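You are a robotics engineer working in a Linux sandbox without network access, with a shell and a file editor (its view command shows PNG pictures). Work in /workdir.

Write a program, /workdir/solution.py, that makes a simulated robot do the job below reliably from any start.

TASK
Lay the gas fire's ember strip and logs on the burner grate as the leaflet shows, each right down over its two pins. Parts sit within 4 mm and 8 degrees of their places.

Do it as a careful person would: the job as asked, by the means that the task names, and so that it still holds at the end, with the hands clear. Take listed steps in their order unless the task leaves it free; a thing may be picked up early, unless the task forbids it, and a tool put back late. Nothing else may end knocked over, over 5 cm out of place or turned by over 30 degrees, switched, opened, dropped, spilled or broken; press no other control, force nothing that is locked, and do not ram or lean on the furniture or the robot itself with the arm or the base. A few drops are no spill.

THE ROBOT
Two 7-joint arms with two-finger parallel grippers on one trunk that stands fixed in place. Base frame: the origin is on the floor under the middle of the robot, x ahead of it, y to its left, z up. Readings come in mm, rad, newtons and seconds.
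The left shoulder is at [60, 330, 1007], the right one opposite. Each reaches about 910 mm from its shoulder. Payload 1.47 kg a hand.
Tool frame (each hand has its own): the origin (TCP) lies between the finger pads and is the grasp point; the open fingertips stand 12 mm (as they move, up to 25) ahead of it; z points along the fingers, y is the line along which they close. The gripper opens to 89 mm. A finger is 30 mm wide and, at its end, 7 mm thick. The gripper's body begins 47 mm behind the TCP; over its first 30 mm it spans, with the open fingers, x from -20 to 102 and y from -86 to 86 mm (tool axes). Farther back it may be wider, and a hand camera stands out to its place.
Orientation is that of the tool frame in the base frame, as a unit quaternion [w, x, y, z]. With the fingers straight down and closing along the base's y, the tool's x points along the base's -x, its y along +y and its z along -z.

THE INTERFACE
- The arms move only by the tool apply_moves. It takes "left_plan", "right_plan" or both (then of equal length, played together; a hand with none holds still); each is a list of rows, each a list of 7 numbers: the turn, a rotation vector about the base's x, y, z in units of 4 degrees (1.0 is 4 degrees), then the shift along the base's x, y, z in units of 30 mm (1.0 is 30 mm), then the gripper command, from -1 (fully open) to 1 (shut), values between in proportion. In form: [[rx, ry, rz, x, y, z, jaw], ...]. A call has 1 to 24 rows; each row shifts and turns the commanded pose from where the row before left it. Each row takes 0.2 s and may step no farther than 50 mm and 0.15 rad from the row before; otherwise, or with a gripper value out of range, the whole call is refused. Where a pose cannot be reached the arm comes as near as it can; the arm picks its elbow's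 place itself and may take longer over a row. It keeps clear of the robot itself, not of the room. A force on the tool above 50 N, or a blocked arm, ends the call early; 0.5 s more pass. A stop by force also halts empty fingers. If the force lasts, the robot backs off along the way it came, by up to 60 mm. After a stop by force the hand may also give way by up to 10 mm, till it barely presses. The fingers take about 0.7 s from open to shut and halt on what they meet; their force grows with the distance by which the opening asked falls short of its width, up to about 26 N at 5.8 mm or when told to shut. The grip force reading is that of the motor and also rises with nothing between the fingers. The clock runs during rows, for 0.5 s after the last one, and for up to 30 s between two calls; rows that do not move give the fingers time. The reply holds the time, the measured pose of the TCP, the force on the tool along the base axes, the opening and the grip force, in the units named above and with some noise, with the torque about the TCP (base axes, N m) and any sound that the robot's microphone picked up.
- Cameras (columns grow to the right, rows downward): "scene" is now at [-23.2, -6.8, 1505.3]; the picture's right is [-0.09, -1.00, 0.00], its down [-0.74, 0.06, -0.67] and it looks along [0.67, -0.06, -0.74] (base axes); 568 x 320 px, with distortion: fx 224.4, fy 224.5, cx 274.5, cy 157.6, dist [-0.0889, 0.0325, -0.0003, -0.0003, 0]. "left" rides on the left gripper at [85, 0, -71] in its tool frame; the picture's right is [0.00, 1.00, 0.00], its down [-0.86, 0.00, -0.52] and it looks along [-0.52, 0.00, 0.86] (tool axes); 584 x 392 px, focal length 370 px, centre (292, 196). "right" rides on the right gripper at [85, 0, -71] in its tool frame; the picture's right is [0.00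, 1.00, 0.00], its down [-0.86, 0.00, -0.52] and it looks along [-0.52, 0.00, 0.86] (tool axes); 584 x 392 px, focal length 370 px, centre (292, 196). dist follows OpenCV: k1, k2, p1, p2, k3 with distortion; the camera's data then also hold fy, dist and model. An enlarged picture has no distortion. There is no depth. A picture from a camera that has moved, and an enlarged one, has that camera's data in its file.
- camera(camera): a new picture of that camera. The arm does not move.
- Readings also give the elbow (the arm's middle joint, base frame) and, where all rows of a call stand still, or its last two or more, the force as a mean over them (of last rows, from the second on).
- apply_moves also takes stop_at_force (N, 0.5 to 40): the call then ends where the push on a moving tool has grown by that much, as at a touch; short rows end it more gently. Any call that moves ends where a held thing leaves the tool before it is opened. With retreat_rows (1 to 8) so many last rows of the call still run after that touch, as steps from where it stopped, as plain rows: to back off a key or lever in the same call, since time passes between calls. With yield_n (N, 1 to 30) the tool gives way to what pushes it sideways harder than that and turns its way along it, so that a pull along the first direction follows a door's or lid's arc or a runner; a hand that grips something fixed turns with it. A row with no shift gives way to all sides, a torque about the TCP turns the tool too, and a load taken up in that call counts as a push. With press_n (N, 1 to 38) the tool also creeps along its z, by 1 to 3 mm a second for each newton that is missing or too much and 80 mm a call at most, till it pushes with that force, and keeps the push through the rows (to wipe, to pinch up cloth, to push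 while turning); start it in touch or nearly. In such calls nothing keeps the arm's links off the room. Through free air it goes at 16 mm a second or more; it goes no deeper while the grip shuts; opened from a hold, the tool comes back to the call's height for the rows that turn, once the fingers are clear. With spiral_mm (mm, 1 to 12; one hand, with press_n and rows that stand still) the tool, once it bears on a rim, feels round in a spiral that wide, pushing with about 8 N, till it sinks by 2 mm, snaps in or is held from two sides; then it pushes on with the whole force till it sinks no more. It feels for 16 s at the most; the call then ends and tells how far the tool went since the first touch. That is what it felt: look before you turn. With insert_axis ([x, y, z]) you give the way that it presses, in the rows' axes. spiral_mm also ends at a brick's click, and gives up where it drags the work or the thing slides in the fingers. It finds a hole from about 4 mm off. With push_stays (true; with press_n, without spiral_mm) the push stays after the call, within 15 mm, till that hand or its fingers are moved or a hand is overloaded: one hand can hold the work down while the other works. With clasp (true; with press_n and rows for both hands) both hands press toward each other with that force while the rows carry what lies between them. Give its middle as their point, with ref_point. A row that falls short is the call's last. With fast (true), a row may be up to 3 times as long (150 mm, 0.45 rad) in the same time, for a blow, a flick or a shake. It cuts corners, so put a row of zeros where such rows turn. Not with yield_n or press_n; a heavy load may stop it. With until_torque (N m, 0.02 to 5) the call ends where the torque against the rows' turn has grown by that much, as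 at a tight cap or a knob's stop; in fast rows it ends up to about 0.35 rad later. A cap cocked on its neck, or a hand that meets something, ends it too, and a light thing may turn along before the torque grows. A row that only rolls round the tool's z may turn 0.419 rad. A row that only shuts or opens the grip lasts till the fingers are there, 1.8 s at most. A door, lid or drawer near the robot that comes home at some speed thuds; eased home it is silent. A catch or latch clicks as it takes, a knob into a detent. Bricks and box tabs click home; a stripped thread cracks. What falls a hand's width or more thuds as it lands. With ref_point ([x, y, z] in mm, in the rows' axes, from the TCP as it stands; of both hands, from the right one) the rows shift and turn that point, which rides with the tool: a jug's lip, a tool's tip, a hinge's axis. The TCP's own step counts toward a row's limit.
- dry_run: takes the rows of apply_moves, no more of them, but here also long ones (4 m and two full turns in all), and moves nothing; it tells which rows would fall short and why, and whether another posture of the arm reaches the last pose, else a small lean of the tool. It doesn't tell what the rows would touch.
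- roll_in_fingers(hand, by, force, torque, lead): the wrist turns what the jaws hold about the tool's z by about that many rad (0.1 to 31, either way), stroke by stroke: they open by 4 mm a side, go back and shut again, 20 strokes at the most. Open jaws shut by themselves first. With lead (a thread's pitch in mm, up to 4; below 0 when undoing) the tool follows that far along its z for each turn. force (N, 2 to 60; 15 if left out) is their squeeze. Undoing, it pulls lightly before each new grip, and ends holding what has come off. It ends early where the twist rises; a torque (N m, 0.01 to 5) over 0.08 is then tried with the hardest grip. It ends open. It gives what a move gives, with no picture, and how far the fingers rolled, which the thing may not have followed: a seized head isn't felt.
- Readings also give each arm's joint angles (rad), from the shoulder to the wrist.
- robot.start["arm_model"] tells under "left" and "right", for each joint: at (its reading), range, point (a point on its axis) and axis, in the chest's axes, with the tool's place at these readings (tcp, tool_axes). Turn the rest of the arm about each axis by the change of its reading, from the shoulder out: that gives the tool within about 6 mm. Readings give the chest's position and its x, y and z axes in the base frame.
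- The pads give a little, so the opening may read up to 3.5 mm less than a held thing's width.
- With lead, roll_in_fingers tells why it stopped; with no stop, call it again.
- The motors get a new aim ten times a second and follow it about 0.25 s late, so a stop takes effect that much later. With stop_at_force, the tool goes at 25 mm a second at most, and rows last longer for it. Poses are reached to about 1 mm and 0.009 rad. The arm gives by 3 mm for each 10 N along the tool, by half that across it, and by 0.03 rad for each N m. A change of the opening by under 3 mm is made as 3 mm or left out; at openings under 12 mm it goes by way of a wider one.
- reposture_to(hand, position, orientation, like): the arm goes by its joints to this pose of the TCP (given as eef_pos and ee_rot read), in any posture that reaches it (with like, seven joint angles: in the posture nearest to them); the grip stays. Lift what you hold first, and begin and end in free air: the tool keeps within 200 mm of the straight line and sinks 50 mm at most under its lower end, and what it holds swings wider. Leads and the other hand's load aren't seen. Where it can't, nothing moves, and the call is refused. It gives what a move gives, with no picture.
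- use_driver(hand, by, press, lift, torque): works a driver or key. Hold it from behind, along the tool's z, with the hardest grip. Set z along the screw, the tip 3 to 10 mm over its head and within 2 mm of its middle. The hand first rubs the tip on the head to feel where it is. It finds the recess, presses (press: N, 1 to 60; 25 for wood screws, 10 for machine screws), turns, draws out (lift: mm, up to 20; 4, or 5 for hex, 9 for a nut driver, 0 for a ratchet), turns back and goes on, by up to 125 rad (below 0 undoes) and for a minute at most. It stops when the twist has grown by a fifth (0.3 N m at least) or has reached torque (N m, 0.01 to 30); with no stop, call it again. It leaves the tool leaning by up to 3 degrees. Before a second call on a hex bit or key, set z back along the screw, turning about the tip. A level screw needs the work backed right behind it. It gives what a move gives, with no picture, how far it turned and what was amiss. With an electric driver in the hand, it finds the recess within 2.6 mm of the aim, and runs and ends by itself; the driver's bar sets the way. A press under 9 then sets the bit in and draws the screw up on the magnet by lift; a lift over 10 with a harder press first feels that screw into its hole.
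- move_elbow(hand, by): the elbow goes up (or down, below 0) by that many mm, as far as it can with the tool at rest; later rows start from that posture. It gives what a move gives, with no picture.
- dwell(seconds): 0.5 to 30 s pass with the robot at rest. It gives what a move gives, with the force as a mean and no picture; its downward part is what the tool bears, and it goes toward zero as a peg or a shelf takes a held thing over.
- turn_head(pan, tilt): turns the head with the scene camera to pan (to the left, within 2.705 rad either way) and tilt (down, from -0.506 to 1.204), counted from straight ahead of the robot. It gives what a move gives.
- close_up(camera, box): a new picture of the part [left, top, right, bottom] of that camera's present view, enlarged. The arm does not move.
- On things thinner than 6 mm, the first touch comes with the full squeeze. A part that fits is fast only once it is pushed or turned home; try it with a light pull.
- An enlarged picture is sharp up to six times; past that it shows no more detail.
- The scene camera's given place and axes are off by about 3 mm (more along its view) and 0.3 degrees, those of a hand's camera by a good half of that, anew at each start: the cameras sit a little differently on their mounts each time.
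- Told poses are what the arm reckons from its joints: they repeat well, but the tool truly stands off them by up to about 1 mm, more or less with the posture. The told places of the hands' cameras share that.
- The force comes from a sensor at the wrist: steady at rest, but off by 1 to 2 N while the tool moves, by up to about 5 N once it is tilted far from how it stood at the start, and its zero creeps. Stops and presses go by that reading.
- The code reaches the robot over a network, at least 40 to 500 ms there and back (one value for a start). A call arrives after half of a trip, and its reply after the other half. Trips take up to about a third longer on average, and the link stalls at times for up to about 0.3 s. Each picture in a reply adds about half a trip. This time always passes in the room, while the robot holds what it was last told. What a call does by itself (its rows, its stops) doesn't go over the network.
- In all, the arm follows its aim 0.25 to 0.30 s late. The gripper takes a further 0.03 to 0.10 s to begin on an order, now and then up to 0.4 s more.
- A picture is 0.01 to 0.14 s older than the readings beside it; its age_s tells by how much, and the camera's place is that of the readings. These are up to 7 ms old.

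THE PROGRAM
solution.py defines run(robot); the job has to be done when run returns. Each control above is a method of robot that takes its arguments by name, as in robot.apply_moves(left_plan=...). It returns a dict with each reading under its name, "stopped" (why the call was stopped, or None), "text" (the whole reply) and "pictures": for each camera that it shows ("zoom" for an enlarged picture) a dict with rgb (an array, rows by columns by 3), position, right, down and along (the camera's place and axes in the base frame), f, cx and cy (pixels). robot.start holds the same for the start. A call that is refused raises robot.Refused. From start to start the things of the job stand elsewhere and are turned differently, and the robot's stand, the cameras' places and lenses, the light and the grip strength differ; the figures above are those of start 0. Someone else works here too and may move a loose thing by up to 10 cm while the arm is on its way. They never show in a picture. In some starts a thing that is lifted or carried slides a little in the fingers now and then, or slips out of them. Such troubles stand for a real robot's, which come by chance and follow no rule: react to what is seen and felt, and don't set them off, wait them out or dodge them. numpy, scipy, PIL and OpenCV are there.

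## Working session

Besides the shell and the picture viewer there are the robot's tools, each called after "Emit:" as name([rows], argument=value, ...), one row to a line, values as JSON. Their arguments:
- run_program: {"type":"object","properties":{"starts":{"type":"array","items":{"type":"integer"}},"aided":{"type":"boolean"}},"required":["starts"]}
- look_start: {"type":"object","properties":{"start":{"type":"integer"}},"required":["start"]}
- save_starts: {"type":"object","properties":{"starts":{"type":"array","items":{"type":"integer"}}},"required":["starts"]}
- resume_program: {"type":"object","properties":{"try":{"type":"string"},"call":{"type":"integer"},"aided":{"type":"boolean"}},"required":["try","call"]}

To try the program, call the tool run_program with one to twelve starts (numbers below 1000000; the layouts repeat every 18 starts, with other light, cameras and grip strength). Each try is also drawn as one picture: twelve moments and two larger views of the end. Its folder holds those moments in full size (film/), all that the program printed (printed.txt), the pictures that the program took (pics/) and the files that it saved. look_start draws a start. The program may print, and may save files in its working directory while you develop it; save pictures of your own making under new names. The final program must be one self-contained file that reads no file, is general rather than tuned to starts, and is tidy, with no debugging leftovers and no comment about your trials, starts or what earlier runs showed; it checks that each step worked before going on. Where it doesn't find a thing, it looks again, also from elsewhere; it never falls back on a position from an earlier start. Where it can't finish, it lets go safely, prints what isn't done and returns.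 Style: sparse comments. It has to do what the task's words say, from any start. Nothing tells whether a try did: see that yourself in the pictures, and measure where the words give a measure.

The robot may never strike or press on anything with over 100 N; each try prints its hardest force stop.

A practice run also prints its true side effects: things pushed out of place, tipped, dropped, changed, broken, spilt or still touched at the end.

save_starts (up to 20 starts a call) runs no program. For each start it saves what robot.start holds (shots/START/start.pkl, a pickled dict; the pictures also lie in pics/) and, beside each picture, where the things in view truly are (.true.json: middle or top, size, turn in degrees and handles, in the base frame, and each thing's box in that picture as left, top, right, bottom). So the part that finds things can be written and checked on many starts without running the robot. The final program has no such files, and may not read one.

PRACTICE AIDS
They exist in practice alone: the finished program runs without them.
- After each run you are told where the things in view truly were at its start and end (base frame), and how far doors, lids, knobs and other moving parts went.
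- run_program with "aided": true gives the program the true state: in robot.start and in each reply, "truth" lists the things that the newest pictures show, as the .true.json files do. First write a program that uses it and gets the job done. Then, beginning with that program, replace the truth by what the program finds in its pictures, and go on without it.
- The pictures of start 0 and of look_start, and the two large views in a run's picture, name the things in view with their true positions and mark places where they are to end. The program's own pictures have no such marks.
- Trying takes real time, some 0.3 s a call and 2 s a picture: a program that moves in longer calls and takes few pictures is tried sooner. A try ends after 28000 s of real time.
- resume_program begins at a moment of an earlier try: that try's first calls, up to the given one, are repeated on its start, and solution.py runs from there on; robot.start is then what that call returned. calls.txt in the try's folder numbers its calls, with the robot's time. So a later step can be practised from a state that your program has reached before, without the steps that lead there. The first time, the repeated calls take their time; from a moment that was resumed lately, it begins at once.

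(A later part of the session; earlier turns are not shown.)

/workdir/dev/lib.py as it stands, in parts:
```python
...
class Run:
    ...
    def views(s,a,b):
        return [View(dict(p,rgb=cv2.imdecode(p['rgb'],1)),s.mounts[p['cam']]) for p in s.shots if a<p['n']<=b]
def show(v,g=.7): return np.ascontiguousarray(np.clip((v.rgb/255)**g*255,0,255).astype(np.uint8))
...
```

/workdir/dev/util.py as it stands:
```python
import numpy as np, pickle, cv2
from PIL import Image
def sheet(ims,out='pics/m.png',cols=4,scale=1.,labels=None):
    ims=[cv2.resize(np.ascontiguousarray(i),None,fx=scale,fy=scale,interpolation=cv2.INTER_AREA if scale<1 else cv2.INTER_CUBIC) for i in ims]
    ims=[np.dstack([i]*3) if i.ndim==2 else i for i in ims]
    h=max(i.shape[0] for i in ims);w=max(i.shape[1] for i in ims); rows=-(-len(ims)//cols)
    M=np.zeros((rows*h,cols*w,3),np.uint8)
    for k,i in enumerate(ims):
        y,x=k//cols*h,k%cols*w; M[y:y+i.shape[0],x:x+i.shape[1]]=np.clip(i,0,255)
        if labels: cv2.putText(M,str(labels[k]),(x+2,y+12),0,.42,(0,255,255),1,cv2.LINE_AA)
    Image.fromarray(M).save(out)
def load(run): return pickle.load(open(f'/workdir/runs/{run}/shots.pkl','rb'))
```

```bash
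cd /workdir && cat src/f_job.py dev/dbg.py dev/ev.sh dev/score.py
```

```text
# ---------------------------------------------------------------- the job

class Trip:
    """One errand, carried out."""

    ON_CLOSING = np.array([1.0, 0.8, 0.4, 0.035, 0.004, 0.01])
    ON_THE_WAY = np.array([1.5, 0.3, 2.0, 0.03, 0.025, 0.003])

    def __init__(self, rig, planner, errand):
        self.rig, self.planner, self.errand = rig, planner, errand
        self.part, self.hand, self.grip = planner.part, errand.hand, errand.grip
        self.held = self.gripped = self.bark = None

    def holding(self):
        return self.held is not None and self.rig.opening(self.hand) > self.grip.width - 10

    def pivot(self, frame):
        x = local(frame, apply(self.rig.tool(self.hand), (0, 0, 15)))[0]
        return middle_of(self.part, frame) @ pose((x, 0, 0))

    def head_view(self, frame):
        return self.rig.zoom("scene", self.rig.overview, apply(frame, holes_of(self.part)), 25)

    def take(self):
        rig, part, hand, frame = self.rig, self.part, self.hand, self.errand.start
        lookout = drawn_in(hand, backed(frame @ self.grip.tool, 95))
        rig.swing(hand, lookout)
        rig.go(hand, [lookout], opening=self.planner.widest_opening(frame @ self.grip.tool, self.grip.width), rest=2)
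        note("lookout", rig, hand)  #DBG
        if self.grip.tool[2, 2] < -0.5 and abs(self.grip.tool[2, 1]) < 0.6:
            views = [rig.look(hand), self.head_view(frame)]
            if not sight_holes(views, part, frame, 6):
                raise Setback(f"the {part.name} is no longer where it was")
            frame = fit_level(part, frame, views)
            self.bark = Bark(part, views[0], frame)
        tool = frame @ self.grip.tool
        rig.go(hand, [drawn_in(hand, backed(tool, 65))])
        rig.move(hand, [backed(tool, 45), tool], stride=4, stop_at_force=5, rest=1)
        note("down", rig, hand)  #DBG
        if np.linalg.norm((rig.tool(hand) - tool)[:3, 3]) > 4:
            raise Setback(f"the fingers met something over the {part.name}")
        rig.move(hand, opening=0, rest=1)
        note("shut %.1f" % self.grip.width, rig, hand)  #DBG
        if abs(rig.opening(hand) - self.grip.width) > 7:
            raise Setback(f"the fingers missed the {part.name}")
        if self.bark:
            view = rig.look(hand)
            frame = self.measure(view, frame, frame, self.ON_CLOSING, head=False)
            if frame is None:
                raise Setback(f"the {part.name} is not in the fingers as it should be")
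            self.bark = Bark(part, view, frame)
        self.held = self.gripped = np.linalg.inv(rig.tool(hand)) @ frame

    def measure(self, view, unmoved, guess, play, head=True):
        """The pose of the part in the fingers, or None; unmoved is what it would be if nothing had slid."""
        part, pivot = self.part, self.pivot(unmoved)
        matches = [self.bark.find(view, guess, pivot, play * (wide, 1, wide, 1, wide, 1)) for wide in (1, 2.5, 5)]
        near, frame, likeness = max(matches, key=lambda match: match[2])
        views, options = (view, self.head_view(guess)), []
        for pattern, place, reach, doubt in ((near, frame, 7, 0.0), ([], guess, 7, 0.5), ([], guess, 18, 1.2)):
            if likeness > 0.4 or not pattern:
                own, far = [sight_holes([one], part, place, reach) for one in views]
                options.append((len(own + far) - doubt, pattern, own, far))
        _, near, own, far = max(options, key=lambda option: option[0])
        far = far if head or not near + own else []
        fitted = fit_held(unmoved, pivot, play, near + own, far) if near + own + far else None
        say("     like %.2f" % (likeness if near else -likeness), *(["lost"] if fitted is None else [off(unmoved, fitted), *[tell(s, fitted) for s in own], "|", *[tell(s, fitted) for s in far], versus(part.name, fitted)]))  #DBG
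        return fitted

    def track(self):
        """Where the held part is now."""
        if not self.holding():
            raise Setback(f"the {self.part.name} slipped out of the fingers")
        tool = self.rig.tool(self.hand)
        if self.bark:
            frame = self.measure(self.rig.look(self.hand), tool @ self.gripped, tool @ self.held, self.ON_THE_WAY)
            if frame is not None:
                self.held = np.linalg.inv(tool) @ frame
        return tool @ self.held

    def aim_for(self, target):
        """What to tell the hand for the part to come to target."""
        return target @ np.linalg.inv(self.rig.tool(self.hand) @ self.held) @ self.rig.aims[self.hand]

    def line_up(self, target):
        for _ in range(3):
            self.rig.go(self.hand, [self.aim_for(target)], stride=5, stop_at_force=8, rest=2)
            note("hover", self.rig, self.hand)  #DBG
            if gap(self.part, self.track(), target) < 1.2:
                break

    def sink(self, depth, force):
        target = shifted(self.rig.aims[self.hand], -depth * UP)
        return self.rig.move(self.hand, [target], stride=2.5, stop_at_force=force, rest=2)

    def give_way(self, idle):
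        """Levels the part and moves it a little the way that the pins push it; whether they do."""
        frame = self.rig.tool(self.hand) @ self.held
        force, moment = self.rig.wrench(self.hand) - idle
        moment += np.cross((self.rig.tool(self.hand) - frame)[:3, 3] / 1000, force)
        shift, turn = np.clip(0.6 * force * (1, 1, 0), -1.3, 1.3), np.clip(0.025 * moment[2], -0.008, 0.008)
        say("     wrench", force, moment * 10, "shift", shift, "%.2f" % np.degrees(turn))  #DBG
        target = level(frame[:3, 3] + shift + UP * abs(frame[2, 0]) * self.part.span / 2, yaw_of(frame) + turn)
        self.rig.move(self.hand, [self.aim_for(target)], stride=2, stop_at_force=6)
        return np.linalg.norm(shift) > 0.4

    def insert(self):
        """Lowers the part over its pins; tries a little to the sides if it comes down on their tips."""
        goal, feet = self.errand.goal, holes_of(self.part) * (1, 1, 0)
        goal = goal @ twist(MISS())  #DBG
        self.track()
        for x, y in ((0, 0), (0, 3), (0, -3), (3, 0), (-3, 0)):
            self.line_up(goal @ pose((x, y, PIN_HEIGHT + 7)))
            idle, rise = self.rig.wrench(self.hand), np.full(2, PIN_HEIGHT + 7)
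            for force in (4, 4, 6, 8):
                self.sink(rise.max() + 1, force)
                note("lowered", self.rig, self.hand)  #DBG
                rise = apply(self.track(), feet)[:, 2] - goal[2, 3]
                say("     rise", rise)  #DBG
                if rise.mean() < 3 or force == 8 or not self.give_way(idle) and force > 4:
                    break
            if rise.mean() < PIN_HEIGHT - 8 and rise.max() < PIN_HEIGHT - 3:
                return
            self.rig.go(self.hand, [shifted(self.rig.aims[self.hand], (PIN_HEIGHT + 10 - rise.min()) * UP)], stride=5, rest=2)
            self.track()
        raise Setback(f"the {self.part.name} won't go over its pins")

    def set_down(self, target):
        frame = self.track()
        self.rig.go(self.hand, [self.aim_for(pose((*target[:2, 3], frame[2, 3]), target[:3, :3]))], stride=10, rest=1)
        for _ in range(2):
            rise = (self.rig.tool(self.hand) @ self.held - target)[2, 3]
            if rise > 2:
                self.sink(rise + 1, 4)
                note("set down", self.rig, self.hand)  #DBG

    def take_back(self):
        """Puts the part back where it came from, or else down where it is."""
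        tools = self.errand.path @ self.grip.tool
        here = np.linalg.norm((tools - self.rig.tool(self.hand))[:, :3, 3], axis=1).argmin()
        try:
            if not self.rig.move(self.hand, tools[here::-1], stride=25, rest=3) and self.rig.lag(self.hand) > 5:
                self.rig.swing(self.hand, tools[0])
            self.rig.go(self.hand, [tools[0]], stride=15, stop_at_force=8)
            self.set_down(self.errand.start)
        except Setback:
            if self.holding():
                self.sink(self.rig.tool(self.hand)[2, 3] - TABLE_Z, 4)

    def let_go(self):
        rig, hand = self.rig, self.hand
        width = rig.opening(hand) if rig.openings[hand] == 0 and rig.opening(hand) > 10 else 0
        if width:
            rig.move(hand, opening=self.planner.widest_opening(rig.tool(hand), width), rest=1)
        rig.move(hand, [drawn_in(hand, backed(rig.aims[hand], 70))], stride=15)
        rig.park(hand)

    def carry_out(self):
        """Whether the part got to its goal."""
        try:
            self.take()
            self.rig.go(self.hand, self.errand.path @ self.grip.tool, stride=25, rest=2)
            note("carried", self.rig, self.hand)  #DBG
            if middle_of(self.part, self.errand.goal)[2, 3] > TABLE_Z + BAR_TOP:
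                self.insert()
            else:
                self.set_down(self.errand.goal)
            return True
        except Setback as setback:
            print(f"Setback: {setback}.")
            note("setback", self.rig, self.hand)  #DBG
            if self.holding():
                self.take_back()
            return False
        finally:
            self.let_go()


def roll_over(rig, stroke):
    hand, above = stroke.hand, shifted(stroke.first, 40 * UP)
    rig.swing(hand, above)
    rig.move(hand, [above], opening=0, stride=25, rest=2)
    touched = rig.move(hand, [shifted(stroke.first, -8 * UP)], stride=2.5, stop_at_force=3)
    note("touched %.1f" % (rig.tool(hand) - stroke.first)[2, 3], rig, hand)  #DBG
    if touched and abs((rig.tool(hand) - stroke.first)[2, 3]) < 7:
        rig.move(hand, [shifted(rig.aims[hand], (stroke.last - stroke.first)[:3, 3])], stride=3.6, press_n=5)
        note("stroked", rig, hand)  #DBG
        rig.look(hand); say("     tilts", [t.get("tilt") for t in TRUE.values() if t.get("tilt")])  #DBG
        rig.aims[hand] = rig.tool(hand)
    rig.move(hand, [shifted(rig.aims[hand], 40 * UP)], stride=8)
    rig.park(hand)


class Job:
    TRIPS_PER_PART = 12

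    def __init__(self, robot):
        self.rig = Rig(robot)
        self.world = World(self.rig)
        self.trips = dict.fromkeys(PARTS, 0)
        self.failed = {name: [] for name in PARTS}

    def planner(self, part, extra=()):
        solids = self.world.solids(but=part.name) + self.world.bounds() + list(extra)
        return Planner(part, solids, self.world.table, self.rig.overview.eye, shunned=self.failed[part.name][1:])

    def neighbours(self, part, frame, within):
        """The other loose parts near the part at frame."""
        loose = [other for name, other in PARTS.items() if name in self.world.frames and name not in (part.name, *self.world.laid)]
        return [other for other in loose if
                distance(solids_of(part.name, frame), apply(self.world.frames[other.name], skin_of(other))).min() < within]

    def options(self, part):
        """Yields planners and errands that bring the part nearer to being laid, the best first."""
        world, seat = self.world, self.world.seat(part)

        def aside(other):
            planner = self.planner(other)
            return planner, planner.to_spot(world.frames[other.name], world.seat(other))

        for other in self.neighbours(part, seat, 80):
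            frame = world.frames[other.name]
            if self.planner(other, solids_of(part.name, seat)).ease(frame) > self.planner(other).ease(frame) + 3:
                yield aside(other)
        planner = self.planner(part)
        yield from map(aside, self.neighbours(part, seat, 5))
        yield planner, planner.stroke(world.frames[part.name])
        yield planner, planner.errand(world.frames[part.name], seat)
        yield from map(aside, self.neighbours(part, world.frames[part.name], 40))

    def due(self):
        """What is still to be laid in the leaflet's first unfinished step."""
        left = ([PARTS[name] for name in step if name not in self.world.laid] for step in STEPS)
        return next(filter(None, left), [])

    def advance(self, part):
        """Does one thing toward laying the part and looks what came of it; whether there was anything to do."""
        if part.name not in self.world.frames or self.trips[part.name] == self.TRIPS_PER_PART:
            return False
        planner, errand = next((option for option in self.options(part) if option[1]), (None, None))
        if errand is None:
            return False
        self.trips[part.name] += 1
        goal = None
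        say(planner.part.name, "stroke " + errand.hand if isinstance(errand, Stroke) else describe(planner.part, errand))  #DBG
        if isinstance(errand, Stroke):
            roll_over(self.rig, errand)
        elif Trip(self.rig, planner, errand).carry_out():
            goal = errand.goal
        else:
            self.failed[planner.part.name].append(errand.grip)
        self.world.survey(planner.part, goal)
        return True

    def build(self):
        self.world.explore()
        stalled = False
        while due := self.due():
            if any(self.advance(part) for part in due):
                stalled = False
            elif stalled:
                found = due[0].name in self.world.frames
                raise Setback(f"the {due[0].name} " + ("could not be laid" if found else "is not to be found"))
            else:
                stalled = True
                for part in due:
                    self.world.survey(part)


def run(robot):
    robot = Spy(robot)  #DBG
    job = Job(robot)
    try:
        job.build()
        print("All seven parts are down over their pins.")
    except (Setback, robot.Refused) as setback:
        print(f"Stopped: {setback}. Not laid:", ", ".join(name for name in PARTS if name not in job.world.laid))
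    finally: robot.finish(job.world)  #DBG


# ---- development aids
import pickle, time
np.set_printoptions(precision=1, suppress=True, linewidth=200)
TRUE = {}
LOG = open("log.txt", "w")
_print = print
def say(*a): _print(*a, file=LOG, flush=True)
def print(*a): _print(*a); say("!!", *a)
def off(a, b):
    d = np.linalg.inv(a) @ b
    return "(%.1f %.1f %.1f|%.1f %.1f %.1f)" % (*d[:3, 3], *np.degrees(rotvec(d[:3, :3])))
def versus(name, frame):
    t = TRUE.get(name)
    if t is None: return ""
    c = apply(frame, (12.5, -17.4, 38) if name == GRATE else (0, 0, (PARTS[name].height + 19 * bool(PARTS[name].studs)) / 2))
    d = (np.array(t["centre"]) - c) @ frame[:3, :3]
    return "true(%.1f %.1f %.1f yaw %.1f tilt %s)" % (*d, (t["yaw"] - np.degrees(yaw_of(frame)) + 90) % 180 - 90, t.get("tilt"))
def tell(s, frame):
    e, p = local(frame, s.view.eye), local(frame, apply(s.view.frame, s.seen[0]))
    q = at_height(e, p, s.points[0][2]) - s.points[0]
    return "%+d:(%.1f %.1f)" % (np.sign(s.points[0][0]), q[0], q[1])
def note(tag, rig, hand):
    s = rig.state; t, a = rig.tool(hand), rig.aims[hand]
    extra = [l for l in s["text"].split("\n") if not l.startswith(("t:", "left_", "right_", "chest", "head")) and "joints allow" not in l and l.strip() and not l.startswith("stopped")]
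    say("   #%d %s t%.0f" % (rig.robot.n, tag, s["t"]), "err", (t - a)[:3, 3], np.degrees(rotvec(t[:3, :3] @ a[:3, :3].T)), "F", s[hand + "_ft_force"], "o", s[hand + "_opening"], "q4,7", s[hand + "_joint angles"][3::3], (s["stopped"] or "")[:70], extra or "")
def describe(p, e):
    g = e.grip; z = g.tool[:3, 2]; x = g.tool[:3, 0]
    tip = g.tool[:3, 3] + z * finger_reach(g.width); t = (tip - (0, 0, p.height / 2))[1:] @ z[1:] / (z[1:] @ z[1:])
    return "%s cost %.1f f%+d o%+.0f p%+.0f r%+.0f d%.0f to %s %.0f" % (e.hand, e.cost, np.sign(x[0]), (tip - t * z)[0], np.degrees(np.arcsin(z[0] * np.sign(x[0]))), np.degrees(np.arctan2(z[1], -z[2])), t, e.goal[:3, 3], np.degrees(yaw_of(e.goal)))
class Spy:
    def __init__(self, robot):
        self.robot, self.start, self.Refused, self.n, self.shots, self.t0 = robot, robot.start, robot.Refused, 0, [], time.time()
        self.last = robot.start
    def __getattr__(self, name):
        def call(**kw):
            self.n += 1
            try: r = getattr(self.robot, name)(**kw)
            except self.Refused as e:
                say("   refused", name, e); raise
            for t in r.get("truth") or []: TRUE[t["name"]] = t
            if "t" in r: self.last = r
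            for p in (r.get("pictures") or {}).values():
                p = dict(p); p["rgb"] = cv2.imencode(".png", np.asarray(p["rgb"], np.uint8))[1]
                p.update(n=self.n, cam=kw.get("camera"), truth=dict(TRUE), state={k: v for k, v in self.last.items() if k not in ("pictures", "text", "truth", "arm_model")})
                with open("shots.bin", "ab") as f: pickle.dump(p, f)
            return r
        return call
    def finish(self, job):
        pickle.dump(dict(mounts=job.rig.mounts, frames=job.frames, laid=job.laid, table=job.table, leaflet=[tuple(s) for s in job.leaflet]), open("job.pkl", "wb"))
        print("laid", len(job.laid), "calls", self.n, "real %.0f" % (time.time() - self.t0))
def MISS(): return np.zeros(6)
#!/bin/bash
# events of a batch: errand before each setback, and what was found after
for r in runs/$1_start*; do awk -v r=${r#runs/} '/ cost /{e=$0; sub(/ to \[.*/,"",e)} /!! Setback|!! Stopped/{s=$0; sub(/.*Setback: /,"",s); sub(/.*the held thing left.*/,"SLIP",s); print r, e, "->", substr(s,1,60)} / found |NOT FOUND| stroke /{print "    " substr($0,1,125)}' $r/log.txt; done
# usage: score.py NNN  (aided runs: last truth in shots.bin)
from lib import *
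def errors(T):
    G=T[GRATE]; fr={GRATE:level([*G['centre'][:2],740],np.radians(G['yaw']))@pose((-12.5,17.4,0))}; out=[]
    for n,p in PARTS.items():
        fr[n]=seat_of(p,fr); c=apply(fr[n],(0,0,(p.height+19*bool(p.studs))/2)); t=T[n]
        out.append((np.linalg.norm(c-t['centre']),(t['yaw']-np.degrees(yaw_of(fr[n]))+90)%180-90,t.get('tilt',0)))
    return np.array(out)
if __name__=='__main__':
  for r in sorted(glob.glob('runs/%s_*'%sys.argv[1])):
    S=shots(r[5:]); e=errors(S[-1]['truth']); print(r[5:],e[:,0].round(1),abs(e[:,1:]).max(0).round(1))
```

```bash
cd /workdir && (cd /workdir && python3 dev/score.py 025; bash dev/ev.sh 025)
```

```text
025_start74 [0.6 1.3 1.3 0.7 1.6 0.9 0.6] [0.4 0. ]
025_start75 [0.8 1.  0.7 1.3 0.5 2.1 0.7] [0.4 0. ]
025_start76 [0.9 1.5 0.7 0.7 1.5 0.5 0.8] [0.6 0. ]
025_start77 [1.  1.  1.  0.5 1.5 1.  2.1] [0.9 0. ]
025_start78 [0.6 1.3 1.5 0.8 1.6 0.9 0.6] [0.4 0. ]
025_start79 [0.8 0.8 1.3 0.7 1.4 1.2 1.5] [0.4 0. ]
025_start80 [1.4 1.1 1.4 1.9 1.  1.4 1.5] [1.1 0. ]
025_start81 [1.6 1.2 1.1 1.1 1.  1.3 1.5] [0.4 0. ]
025_start82 [0.7 1.  1.  0.8 1.2 0.6 1.2] [1. 0.]
025_start83 [1.5 1.3 1.3 0.8 0.8 1.8 0.6] [0.4 0. ]
025_start84 [0.7 1.9 1.4 0.9 1.9 0.9 1.7] [1. 0.]
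025_start85 [1.1 1.5 1.9 1.6 0.5 1.9 1.8] [1.1 0. ]
025_start74 long oak log right cost 5.2 f+1 o-12 p+30 r+0 d7 -> the long oak log is no longer where it was.
      found long oak log [802.8 124.  764. ] roll 0 pitch 0 clarity 2.0 true(-0.8 0.0 -0.5 yaw 0.3 tilt 0)
025_start77 ember strip left cost 5.2 f+1 o-75 p+20 r+0 d3 -> the fingers missed the ember strip.
      found ember strip [789.2 195.3 751. ] roll 0 pitch 0 clarity 2.4 true(1.8 0.9 0.0 yaw 0.5 tilt 0)
025_start78 ember strip left cost 2.9 f+1 o+25 p+10 r+0 d7 -> the fingers met something over the ember strip.
      found ember strip [837.9 236.3 751. ] roll 0 pitch 0 clarity 2.5 true(-1.0 0.5 0.0 yaw -0.2 tilt 0)
025_start79 split log right cost 3.0 f+1 o-0 p-10 r-0 d7 -> the split log is no longer where it was.
      found split log [ 603.4 -300.1  764. ] roll 0 pitch 0 clarity 2.2 true(1.7 1.0 -0.5 yaw 0.3 tilt 0)
025_start80 birch log right cost 2.0 f+1 o+0 p-0 r-0 d13 -> the fingers missed the birch log.
      found birch log [ 623.4 -501.1  758.7] roll 93 pitch 0 clarity 1.5 true(1.2 1.8 0.8 yaw -0.5 tilt 90)
    birch log stroke right
      found birch log [ 637.7 -471.6  758. ] roll 0 pitch 0 clarity 2.1 true(0.4 -0.2 -0.5 yaw 0.4 tilt 0)
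025_start81 charred log right cost 3.0 f+1 o+0 p+10 r+0 d7 -> SLIP
      found charred log [ 662.1 -622.   764. ] roll 0 pitch 0 clarity 2.6 true(0.3 -0.9 -0.5 yaw -0.1 tilt 0)
025_start82 thin branch right cost 4.3 f+1 o+0 p+20 r+0 d5 -> SLIP
      found thin branch [ 794.5 -421.3  753. ] roll 0 pitch 0 clarity 2.4 true(0.8 -0.1 0.0 yaw 0.1 tilt 0)
025_start82 thin branch right cost 4.2 f+1 o+0 p+20 r+0 d5 -> SLIP
      found thin branch [ 788.8 -409.9  753. ] roll 0 pitch 0 clarity 2.4 true(1.6 0.1 0.0 yaw -0.4 tilt 0)
025_start82 thin branch right cost 5.2 f+1 o-55 p+10 r+0 d8 -> SLIP
      found thin branch [ 788.6 -407.4  753. ] roll 0 pitch 0 clarity 2.4 true(0.7 -0.2 0.0 yaw 0.3 tilt 0)
025_start82 thin branch right cost 5.3 f+1 o+38 p+30 r+0 d5 -> SLIP
      found thin branch [ 782.7 -365.2  753. ] roll 0 pitch 0 clarity 2.4 true(0.7 -0.5 0.0 yaw -0.5 tilt 0)
025_start83 grey log left cost 3.6 f+1 o+0 p-0 r-0 d13 -> the left hand didn't arrive: stopped in row 3 (left hand): t
      found grey log [674.3 256.4 758. ] roll 0 pitch 0 clarity 2.3 true(0.9 -1.3 -0.5 yaw -0.3 tilt 0)
```

```bash
cd /workdir && grep -n -B14 -A14 "passed its limit" runs/025_start83/log.txt | cut -c1-220 | head -70
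```

```text
53-   #164 hover t283 err [ 0.  -0.1  0. ] [-0.1  0.1 -0.3] F [0.1, 0.5, -1.5] o 47.1 q4,7 [1.082, -0.916]  
54-     like 0.70 (0.7 0.3 -0.5|0.2 -0.4 -0.0) +1:(-1.0 -0.2) | -1:(0.1 0.2) true(-0.5 -0.4 0.8 yaw -0.2 tilt 0)
55-   #167 lowered t289 err [ 0.8  0.2 -0.4] [ 0.   0.  -0.3] F [0.2, 0.5, -0.7] o 47.1 q4,7 [1.11, -0.904]  
56-     like 0.74 (0.8 0.3 0.0|0.4 -0.2 0.0) +1:(-1.0 -0.0) | -1:(0.1 0.1) true(-1.0 -0.6 0.7 yaw -0.3 tilt 1)
57-     rise [-0.4 -0. ]
58-     grate 0.72 0.74 (-0.2 0.5 0.0|0.0 0.0 0.1)
59-  SEATED 0.7 true(-0.8 -1.7 -0.5 yaw -0.6 tilt 0)
60-grey log left cost 3.6 f+1 o+0 p-0 r-0 d13 to [600. 200. 740.] 30
61-   #183 lookout t316 err [0.2 0.4 0.1] [0.  0.  0.1] F [0.1, -0.1, -0.4] o 58.9 q4,7 [1.374, 0.6]  
62-   #187 down t322 err [ 0.1  0.2 -0.6] [0.  0.  0.2] F [0.0, 0.0, -0.2] o 58.9 q4,7 [1.426, 0.599]  
63-   #188 shut 39.0 t325 err [ 0.2 -0.  -0.1] [-0.1 -0.   0.2] F [-0.1, -0.2, -0.1] o 39.5 q4,7 [1.428, 0.599]  
64-     like 0.77 (-0.3 0.3 0.3|0.3 0.0 -0.1) +1:(1.0 -0.0) | true(0.4 -1.0 0.2 yaw -0.0 tilt 0)
65-   #191 carried t331 err [1.  0.2 3.2] [ 0.3 -0.3  0.1] F [1.4, 1.4, 3.8] o 31.5 q4,7 [1.878, 0.787]  
66-     like 0.76 (8.2 2.3 -26.4|8.7 0.8 0.2) -1:(0.3 0.2) +1:(1.1 0.5) | -1:(-0.0 -0.2) true(0.9 -0.5 1.2 yaw -0.2 tilt 11)
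67:!! Setback: the left hand didn't arrive: stopped in row 3 (left hand): the force on the tool passed its limit at 50 N (the readings are from after the stop); the commanded pose is now the measured one.
68:   #194 setback t335 err [0. 0. 0.] [0. 0. 0.] F [-0.6, 0.3, 2.2] o 6.8 q4,7 [2.007, 0.663] stopped in row 3 (left hand): the force on the tool passed its limit a ['stops so far: 1, the hardest at 50 N']
69-     grate 0.69 0.72 (-0.2 0.5 0.0|0.0 0.0 0.1)
70-     outline 0.08 holes 0.17
71-     sightings 0 odds -0.69 0.01
72-     outline 0.43 holes 5.26
73-     sightings 8 odds 1.53 -0.02
74-  found grey log [674.3 256.4 758. ] roll 0 pitch 0 clarity 2.3 true(0.9 -1.3 -0.5 yaw -0.3 tilt 0)
75-grey log left cost 3.2 f+1 o+0 p-0 r-0 d13 to [600. 125. 740.] 0
76-   #242 lookout t422 err [-0.3 -0.3  0.5] [ 0.1  0.1 -0. ] F [0.2, 0.0, -0.3] o 58.9 q4,7 [1.506, 0.021]  ['stops so far: 1, the hardest at 50 N']
77-   #246 down t431 err [ 0.3 -0.1 -0.1] [ 0.1  0.1 -0.2] F [0.3, -0.4, 0.1] o 58.9 q4,7 [1.56, 0.023]  ['stops so far: 1, the hardest at 50 N']
78-   #247 shut 39.0 t432 err [ 0.2 -0.1 -0.2] [ 0.1  0.2 -0.2] F [0.2, -0.4, 0.1] o 39.1 q4,7 [1.559, 0.023]  ['stops so far: 1, the hardest at 50 N']
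79-     like 0.81 (-0.0 0.6 0.2|0.2 0.0 0.2) +1:(0.5 0.4) | true(0.8 -0.4 0.3 yaw -0.6 tilt 0)
80-   #250 carried t439 err [-0.4  0.4 -0.2] [ 0.1  0.  -0.2] F [0.0, -0.3, -1.2] o 39.1 q4,7 [1.777, 0.368]  ['stops so far: 1, the hardest at 50 N']
81-     like 0.83 (-0.3 -0.4 -0.8|-0.3 0.1 0.1) +1:(0.9 0.7) | -1:(-0.3 -0.2) true(0.9 -0.7 0.6 yaw -0.2 tilt 0)
82-   #254 set down t445 err [-0.3  0.2 -0.2] [ 0.  -0.2 -0.1] F [-0.2, -0.1, -0.2] o 39.1 q4,7 [1.773, 0.37]  ['stops so far: 1, the hardest at 50 N']
```

```bash
cd /workdir && sed -n '186,197p' runs/025_start83/calls.txt | cut -c1-400; ls runs/025_start83/pics | awk -F_ '$1>=186 && $1<=200' | head; grep -n -A8 "^thin branch" runs/025_start82/log.txt | cut -c1-190 | head -60; cat dev/lib.py | head -40
```

```text
186 317.9 s apply_moves
187 322.5 s apply_moves
188 324.6 s apply_moves
189 324.9 s camera
190 326.8 s close_up
191 331.0 s apply_moves
192 331.4 s camera
193 333.2 s close_up
194 335.1 s apply_moves
195 337.0 s apply_moves
196 338.4 s apply_moves
197 340.7 s reposture_to
188_right.json
188_right.png
189_zoom.json
189_zoom.png
193_right.json
193_right.png
194_zoom.json
194_zoom.png
196_right.json
196_right.png
88:thin branch right cost 9.6 f+1 o-38 p-0 r+24 d3 to [ 800. -450.  740.] -60
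89-   #246 lookout t342 err [-0.5  0.4 -0.1] [ 0.2 -0.1 -0.2] F [-0.5, 0.0, -0.4] o 36.4 q4,7 [1.143, 1.248]  
90-   #250 down t349 err [-0.8  0.9  0.1] [ 0.2 -0.2  0.1] F [-0.4, 0.6, -0.6] o 36.4 q4,7 [0.717, 1.257]  
91-   #251 shut 30.2 t350 err [0.2 0.7 0.7] [ 0.3 -0.3  0. ] F [-0.4, 0.0, -0.3] o 29.6 q4,7 [0.696, 1.258]  
92-     like 0.79 (0.5 0.3 -0.0|-1.6 0.0 -0.1) -1:(0.3 -0.4) | true(0.8 -0.1 0.0 yaw -0.7 tilt 1)
93-   #254 carried t355 err [-0.4  1.2  1.3] [-0.  -0.   0.2] F [-0.3, 0.3, -1.5] o 29.6 q4,7 [1.401, 0.689]  
94-     like 0.88 (-0.2 0.2 -0.5|-0.4 -0.0 0.0) -1:(0.1 -0.4) | -1:(-0.1 0.1) true(1.5 -0.5 0.2 yaw -0.1 tilt 1)
95-   #258 set down t361 err [0.2 0.1 2.1] [-0.1  0.2 -0.1] F [-1.0, 0.3, 1.8] o 29.6 q4,7 [1.429, 0.637]  
96-     grate 0.64 0.63 (-0.0 1.1 0.0|0.0 0.0 -0.0)
97:thin branch right cost 4.3 f+1 o+0 p+20 r+0 d5 to [729. -43. 874.] 86
98-   #272 lookout t377 err [-0.2 -0.3  1. ] [ 0.1 -0.2 -0.1] F [-1.0, 0.3, 0.6] o 48.4 q4,7 [1.103, 1.143]  
99-   #276 down t384 err [0.2 0.1 0.1] [ 0.1 -0.2 -0.2] F [-1.4, 0.5, 0.5] o 48.4 q4,7 [0.972, 1.129]  
100-   #277 shut 29.0 t385 err [-0.7  0.1  0.1] [ 0.1 -0.1  0.2] F [-1.6, 0.3, 0.3] o 28.3 q4,7 [0.988, 1.122]  
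101-     like 0.84 (0.3 0.2 -0.0|-0.0 0.0 0.1) +1:(-0.1 -0.6) | true(0.6 -0.3 0.0 yaw 0.3 tilt 0)
102-!! Setback: the right hand didn't arrive: stopped in row 7 (right hand): the held thing left the tool; the commanded pose is now the measured one.
103-   #280 setback t388 err [0. 0. 0.] [0. 0. 0.] F [-1.3, 0.6, 0.0] o 0.0 q4,7 [1.264, 0.88] stopped in row 7 (right hand): the held thing left the tool; the comma 
104-     grate 0.64 0.67 (-0.1 0.9 0.0|0.0 0.0 -0.0)
105-     outline 0.50 holes 5.09
--
108:thin branch right cost 4.2 f+1 o+0 p+20 r+0 d5 to [729. -43. 874.] 86
109-   #306 lookout t419 err [-0.3 -0.1 -0.1] [ 0.2  0.1 -0.2] F [-1.4, 0.4, 0.4] o 48.8 q4,7 [1.286, 1.012]  
110-   #310 down t425 err [-0.7 -0.5  0.8] [ 0.2  0.1 -0.2] F [-0.9, 0.4, 0.5] o 48.8 q4,7 [1.154, 0.998]  
111-   #311 shut 29.0 t426 err [-0.8 -0.4  0.9] [ 0.1  0.1 -0.1] F [-0.9, 0.4, 0.4] o 28.3 q4,7 [1.155, 0.998]  
112-     like 0.83 (-0.1 -0.3 -0.1|0.3 0.0 -0.2) +1:(0.1 -0.3) | true(0.8 0.1 0.1 yaw 0.3 tilt 0)
113-!! Setback: the right hand didn't arrive: stopped in row 5 (right hand): the held thing left the tool; the commanded pose is now the measured one.
114-   #314 setback t429 err [0. 0. 0.] [0. 0. 0.] F [-1.0, 0.1, 0.1] o 0.0 q4,7 [1.311, 0.824] stopped in row 5 (right hand): the held thing left the tool; the comma 
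115-     grate 0.65 0.67 (-0.0 1.0 0.0|0.0 0.0 -0.0)
116-     outline 0.50 holes 5.09
--
119:thin branch right cost 5.2 f+1 o-55 p+10 r+0 d8 to [729. -43. 874.] 86
120-   #340 lookout t464 err [-0.1  0.2  0.1] [-0.3  0.  -0.2] F [-0.6, 0.2, 0.0] o 48.8 q4,7 [1.34, 0.862]  
121-   #344 down t470 err [ 0.9 -0.4  0. ] [-0.3  0.  -0.1] F [-0.9, 0.5, 0.0] o 48.8 q4,7 [1.3, 0.859]  
122-   #345 shut 29.0 t472 err [ 0.8 -0.3  0. ] [-0.3  0.  -0.1] F [-0.8, 0.4, 0.2] o 28.3 q4,7 [1.302, 0.86]  
123-     like 0.79 (0.5 0.1 0.0|-0.1 0.0 -0.1) -1:(-0.2 -0.1) | true(0.9 -0.4 -0.0 yaw -0.3 tilt 0)
124-!! Setback: the right hand didn't arrive: stopped in row 4 (right hand): the held thing left the tool; the commanded pose is now the measured one.
125-   #348 setback t475 err [0. 0. 0.] [0. 0. 0.] F [-0.5, 0.0, 0.1] o 0.0 q4,7 [1.421, 0.716] stopped in row 4 (right hand): the held thing left the tool; the comma 
126-     grate 0.65 0.66 (-0.0 1.2 0.0|0.0 0.0 0.0)
127-     outline 0.50 holes 5.09
--
130:thin branch right cost 5.3 f+1 o+38 p+30 r+0 d5 to [729. -43. 874.] 86
131-   #374 lookout t509 err [-0.1  0.2 -0.2] [ 0.2  0.1 -0.1] F [-1.9, 0.5, 0.4] o 48.8 q4,7 [1.443, 1.127]  
132-   #378 down t516 err [-0.2 -0.4  0.4] [0.2 0.1 0.1] F [-2.0, 0.3, 0.4] o 48.8 q4,7 [1.216, 1.089]  
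133-   #379 shut 29.0 t518 err [-0.1 -0.4  0.7] [0.2 0.1 0.1] F [-1.3, 0.1, 0.5] o 28.3 q4,7 [1.216, 1.089]  
134-     like 0.74 (0.4 -0.3 -0.1|0.5 0.0 0.1) +1:(-0.2 -0.0) | true(0.2 0.3 0.1 yaw -0.6 tilt 0)
135-!! Setback: the right hand didn't arrive: stopped in row 7 (right hand): the held thing left the tool; the commanded pose is now the measured one.
136-   #382 setback t521 err [0. 0. 0.] [0. 0. 0.] F [-1.5, 0.5, -0.2] o 0.0 q4,7 [1.405, 0.808] stopped in row 7 (right hand): the held thing left the tool; the comma 
137-     grate 0.62 0.63 (-0.0 1.1 0.0|0.0 0.0 -0.0)
138-     outline 0.50 holes 5.09
--
141:thin branch right cost 5.2 f+1 o+25 p+10 r+0 d8 to [ 760. -425.  740.] -30
142-   #408 lookout t560 err [-0.2 -0.2  0.1] [-0.1  0.1  0.2] F [-0.9, 0.3, -0.2] o 48.8 q4,7 [0.97, 0.574]  
143-   #412 down t565 err [-0.5 -0.2  0.5] [0.  0.1 0.2] F [-0.6, 0.5, 0.2] o 48.8 q4,7 [0.874, 0.569]  
144-   #413 shut 29.0 t566 err [-0.5 -0.1  0.6] [0.  0.1 0.2] F [-0.7, 0.5, 0.3] o 28.3 q4,7 [0.874, 0.569]  
145-     like 0.76 (0.4 0.0 -0.1|0.2 0.0 0.0) +1:(0.0 -0.4) | true(-0.1 -0.6 0.1 yaw -0.5 tilt 0)
146-   #416 carried t571 err [-0.1  0.9  0.6] [-0.1 -0.1 -0.2] F [-0.9, 0.0, -0.5] o 28.3 q4,7 [1.082, 0.445]  
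147-     like 0.81 (-0.2 0.1 0.3|-0.4 0.0 -0.0) +1:(0.0 -0.3) | -1:(0.0 0.1) true(0.8 -0.9 0.3 yaw 0.5 tilt 0)
148-   #420 set down t577 err [0. 0. 0.] [0. 0. 0.] F [-1.3, 0.3, 1.7] o 28.3 q4,7 [1.093, 0.431] stopped in row 12 (right hand): the force on the tool changed by as mu 
149-     grate 0.63 0.66 (-0.0 1.1 0.0|0.0 0.0 -0.0)
150:thin branch right cost 4.8 f+1 o+0 p-0 r-0 d10 to [ 720. -475.  740.] -30
151-   #434 lookout t595 err [0.1 0.  0.5] [ 0.   0.  -0.3] F [0.2, 0.2, 0.3] o 48.8 q4,7 [0.759, 0.396]  
import sys,glob; sys.path.insert(0,'/workdir/dev')
from util import *
exec(compile(''.join(open(f).read() for f in sorted(glob.glob('/workdir/src/*.py'))),'/workdir/dev/joined.py','exec'))
open('/workdir/dev/joined.py','w').write(''.join(open(f).read() for f in sorted(glob.glob('/workdir/src/*.py'))))
np.set_printoptions(precision=2,suppress=True,linewidth=170)
SURVEYS=sorted(glob.glob('/workdir/runs/00[78]_start*'),key=lambda r:int(r.split('start')[1])%18)
TRUTH=pickle.load(open('/workdir/dev/truth.pkl','rb'))
def true_pose(t):
    F=level([*t['centre'][:2],t['foot_top_z'][0]],np.radians(t['yaw']))
    return F@pose((-12.5,17.4,0)) if t['name']==GRATE else F
def shots(run):
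    out=[]
    with open(f'/workdir/runs/{run}/shots.bin','rb') as f:
        while True:
            try: out.append(pickle.load(f))
            except EOFError: return out
class Run:
    def __init__(s,run):
        s.name=run; s.shots=shots(run); s.__dict__.update(pickle.load(open(f'/workdir/runs/{run}/job.pkl','rb'))); s.leaflet=[Solid(*x) for x in s.leaflet]
    def views(s,a,b):
        return [View(dict(p,rgb=cv2.imdecode(p['rgb'],1)),s.mounts[p['cam']]) for p in s.shots if a<p['n']<=b]
def show(v,g=.7): return np.ascontiguousarray(np.clip((v.rgb/255)**g*255,0,255).astype(np.uint8))
_d=open('/workdir/dev/dbg.py').read(); exec(_d[_d.index('def off('):_d.index('def note(')]); TRUE={}
def tool_of(st,h):
    w,x,y,z=st[h+'_ee_rot']; return pose(st[h+'_eef_pos'],Rotation.from_quat([x,y,z,w]).as_matrix())
say=print
```

```bash
cd /workdir && cat > dev/v1.py <<'EOF'
from lib import *
R=Run('025_start83'); ims=[]
for p,v in zip([p for p in R.shots if 188<p['n']<=193],R.views(188,193)):
    im=show(v); ims.append(cv2.resize(im,(584,392)))
R=Run('025_start82')
for a in (277,311,345,379):
    v=R.views(a,a+1)[0]; ims.append(cv2.resize(show(v),(584,392)))
im=np.vstack([np.hstack(ims[i:i+4]) for i in (0,4)])
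cv2.imwrite('/workdir/dev/v1.png',cv2.resize(im,None,fx=.75,fy=.75,interpolation=cv2.INTER_AREA)[...,::-1])
EOF
python3 dev/v1.py; sed -n '150,185p' runs/025_start82/log.txt | cut -c1-170
```

```text
thin branch right cost 4.8 f+1 o+0 p-0 r-0 d10 to [ 720. -475.  740.] -30
   #434 lookout t595 err [0.1 0.  0.5] [ 0.   0.  -0.3] F [0.2, 0.2, 0.3] o 48.8 q4,7 [0.759, 0.396]  
   #438 down t601 err [ 0.1  0.2 -0.1] [0.  0.  0.1] F [0.1, -0.3, -0.2] o 48.8 q4,7 [0.883, 0.387]  
   #439 shut 29.0 t602 err [-0.1  0.2 -0.1] [-0.1  0.   0.1] F [-0.1, 0.2, -0.1] o 28.3 q4,7 [0.883, 0.387]  
     like 0.83 (-0.1 0.4 -0.1|-0.2 -0.0 -0.1) +1:(-0.0 -0.5) | true(0.7 -0.7 0.1 yaw -0.3 tilt 0)
   #442 carried t606 err [-0.8  0.2 -0.1] [-0.  -0.1 -0. ] F [0.1, 0.0, -0.4] o 28.3 q4,7 [1.19, 0.314]  
     like 0.88 (0.1 0.2 0.1|-0.1 0.1 -0.1) +1:(0.0 -0.5) | -1:(0.0 0.1) true(0.6 -0.4 0.5 yaw 0.3 tilt 0)
   #446 set down t612 err [-0.1 -0.3  0.4] [-0.2 -0.1 -0.3] F [-0.4, 0.3, 1.1] o 28.3 q4,7 [1.185, 0.311]  
     grate 0.64 0.66 (-0.0 1.1 0.0|0.0 0.0 -0.0)
thin branch right cost 5.4 f+1 o+38 p-0 r+6 d10 to [729. -43. 874.] -94
   #460 lookout t629 err [-0.7 -0.7  0.1] [ 0.2 -0.1 -0.2] F [0.3, 0.3, 0.3] o 48.4 q4,7 [0.831, 0.232]  
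   #464 down t635 err [ 0.1 -1.5  1.1] [ 0.2 -0.1 -0.3] F [0.3, 0.5, 0.1] o 48.4 q4,7 [0.894, 0.229]  
   #465 shut 29.3 t636 err [-0.3 -1.4  1.6] [ 0.1 -0.2  0.2] F [-0.1, 0.5, 1.5] o 28.9 q4,7 [0.899, 0.22]  
     like 0.77 (-0.2 -0.6 -0.1|-0.3 -0.0 -0.1) +1:(-0.0 -0.3) | true(0.6 -0.6 0.1 yaw 0.0 tilt 0)
   #469 carried t647 err [-0.  -1.2  0.6] [-0.1 -0.  -0.1] F [-0.1, 0.2, -0.7] o 28.9 q4,7 [0.805, 1.981]  
     like 0.77 (-0.5 0.1 -0.1|1.0 0.0 -0.0) +1:(0.3 -0.3) | -1:(0.0 0.1) +1:(-0.2 0.0) true(1.0 0.2 0.2 yaw 0.7 tilt 0)
   #472 hover t651 err [ 0.3 -0.8  0.3] [-0.1 -0.1 -0.1] F [0.1, 0.5, -0.6] o 28.9 q4,7 [0.84, 1.972]  
     like 0.75 (-0.5 0.0 -0.3|0.9 -0.0 -0.0) +1:(0.2 -0.3) | -1:(0.0 0.0) +1:(-0.1 0.0) true(0.4 -0.2 0.5 yaw 0.2 tilt 1)
   #475 lowered t656 err [ 0.5 -0.7  1.1] [-0.3 -0.1  0. ] F [-0.2, 0.6, 1.7] o 28.9 q4,7 [0.918, 1.972]  
     like 0.73 (-0.5 0.1 -0.3|0.7 0.0 -0.0) +1:(0.2 -0.2) | -1:(0.1 -0.0) +1:(0.0 -0.0) true(0.5 -0.4 0.7 yaw 0.1 tilt 0)
     rise [-1.  -0.4]
     grate 0.64 0.63 (-0.0 1.1 0.0|0.0 0.0 -0.0)
  SEATED 1.2 true(0.3 0.7 0.0 yaw -0.2 tilt 0)
!! All seven parts are down over their pins.
!! laid 7 calls 489 real 808
```

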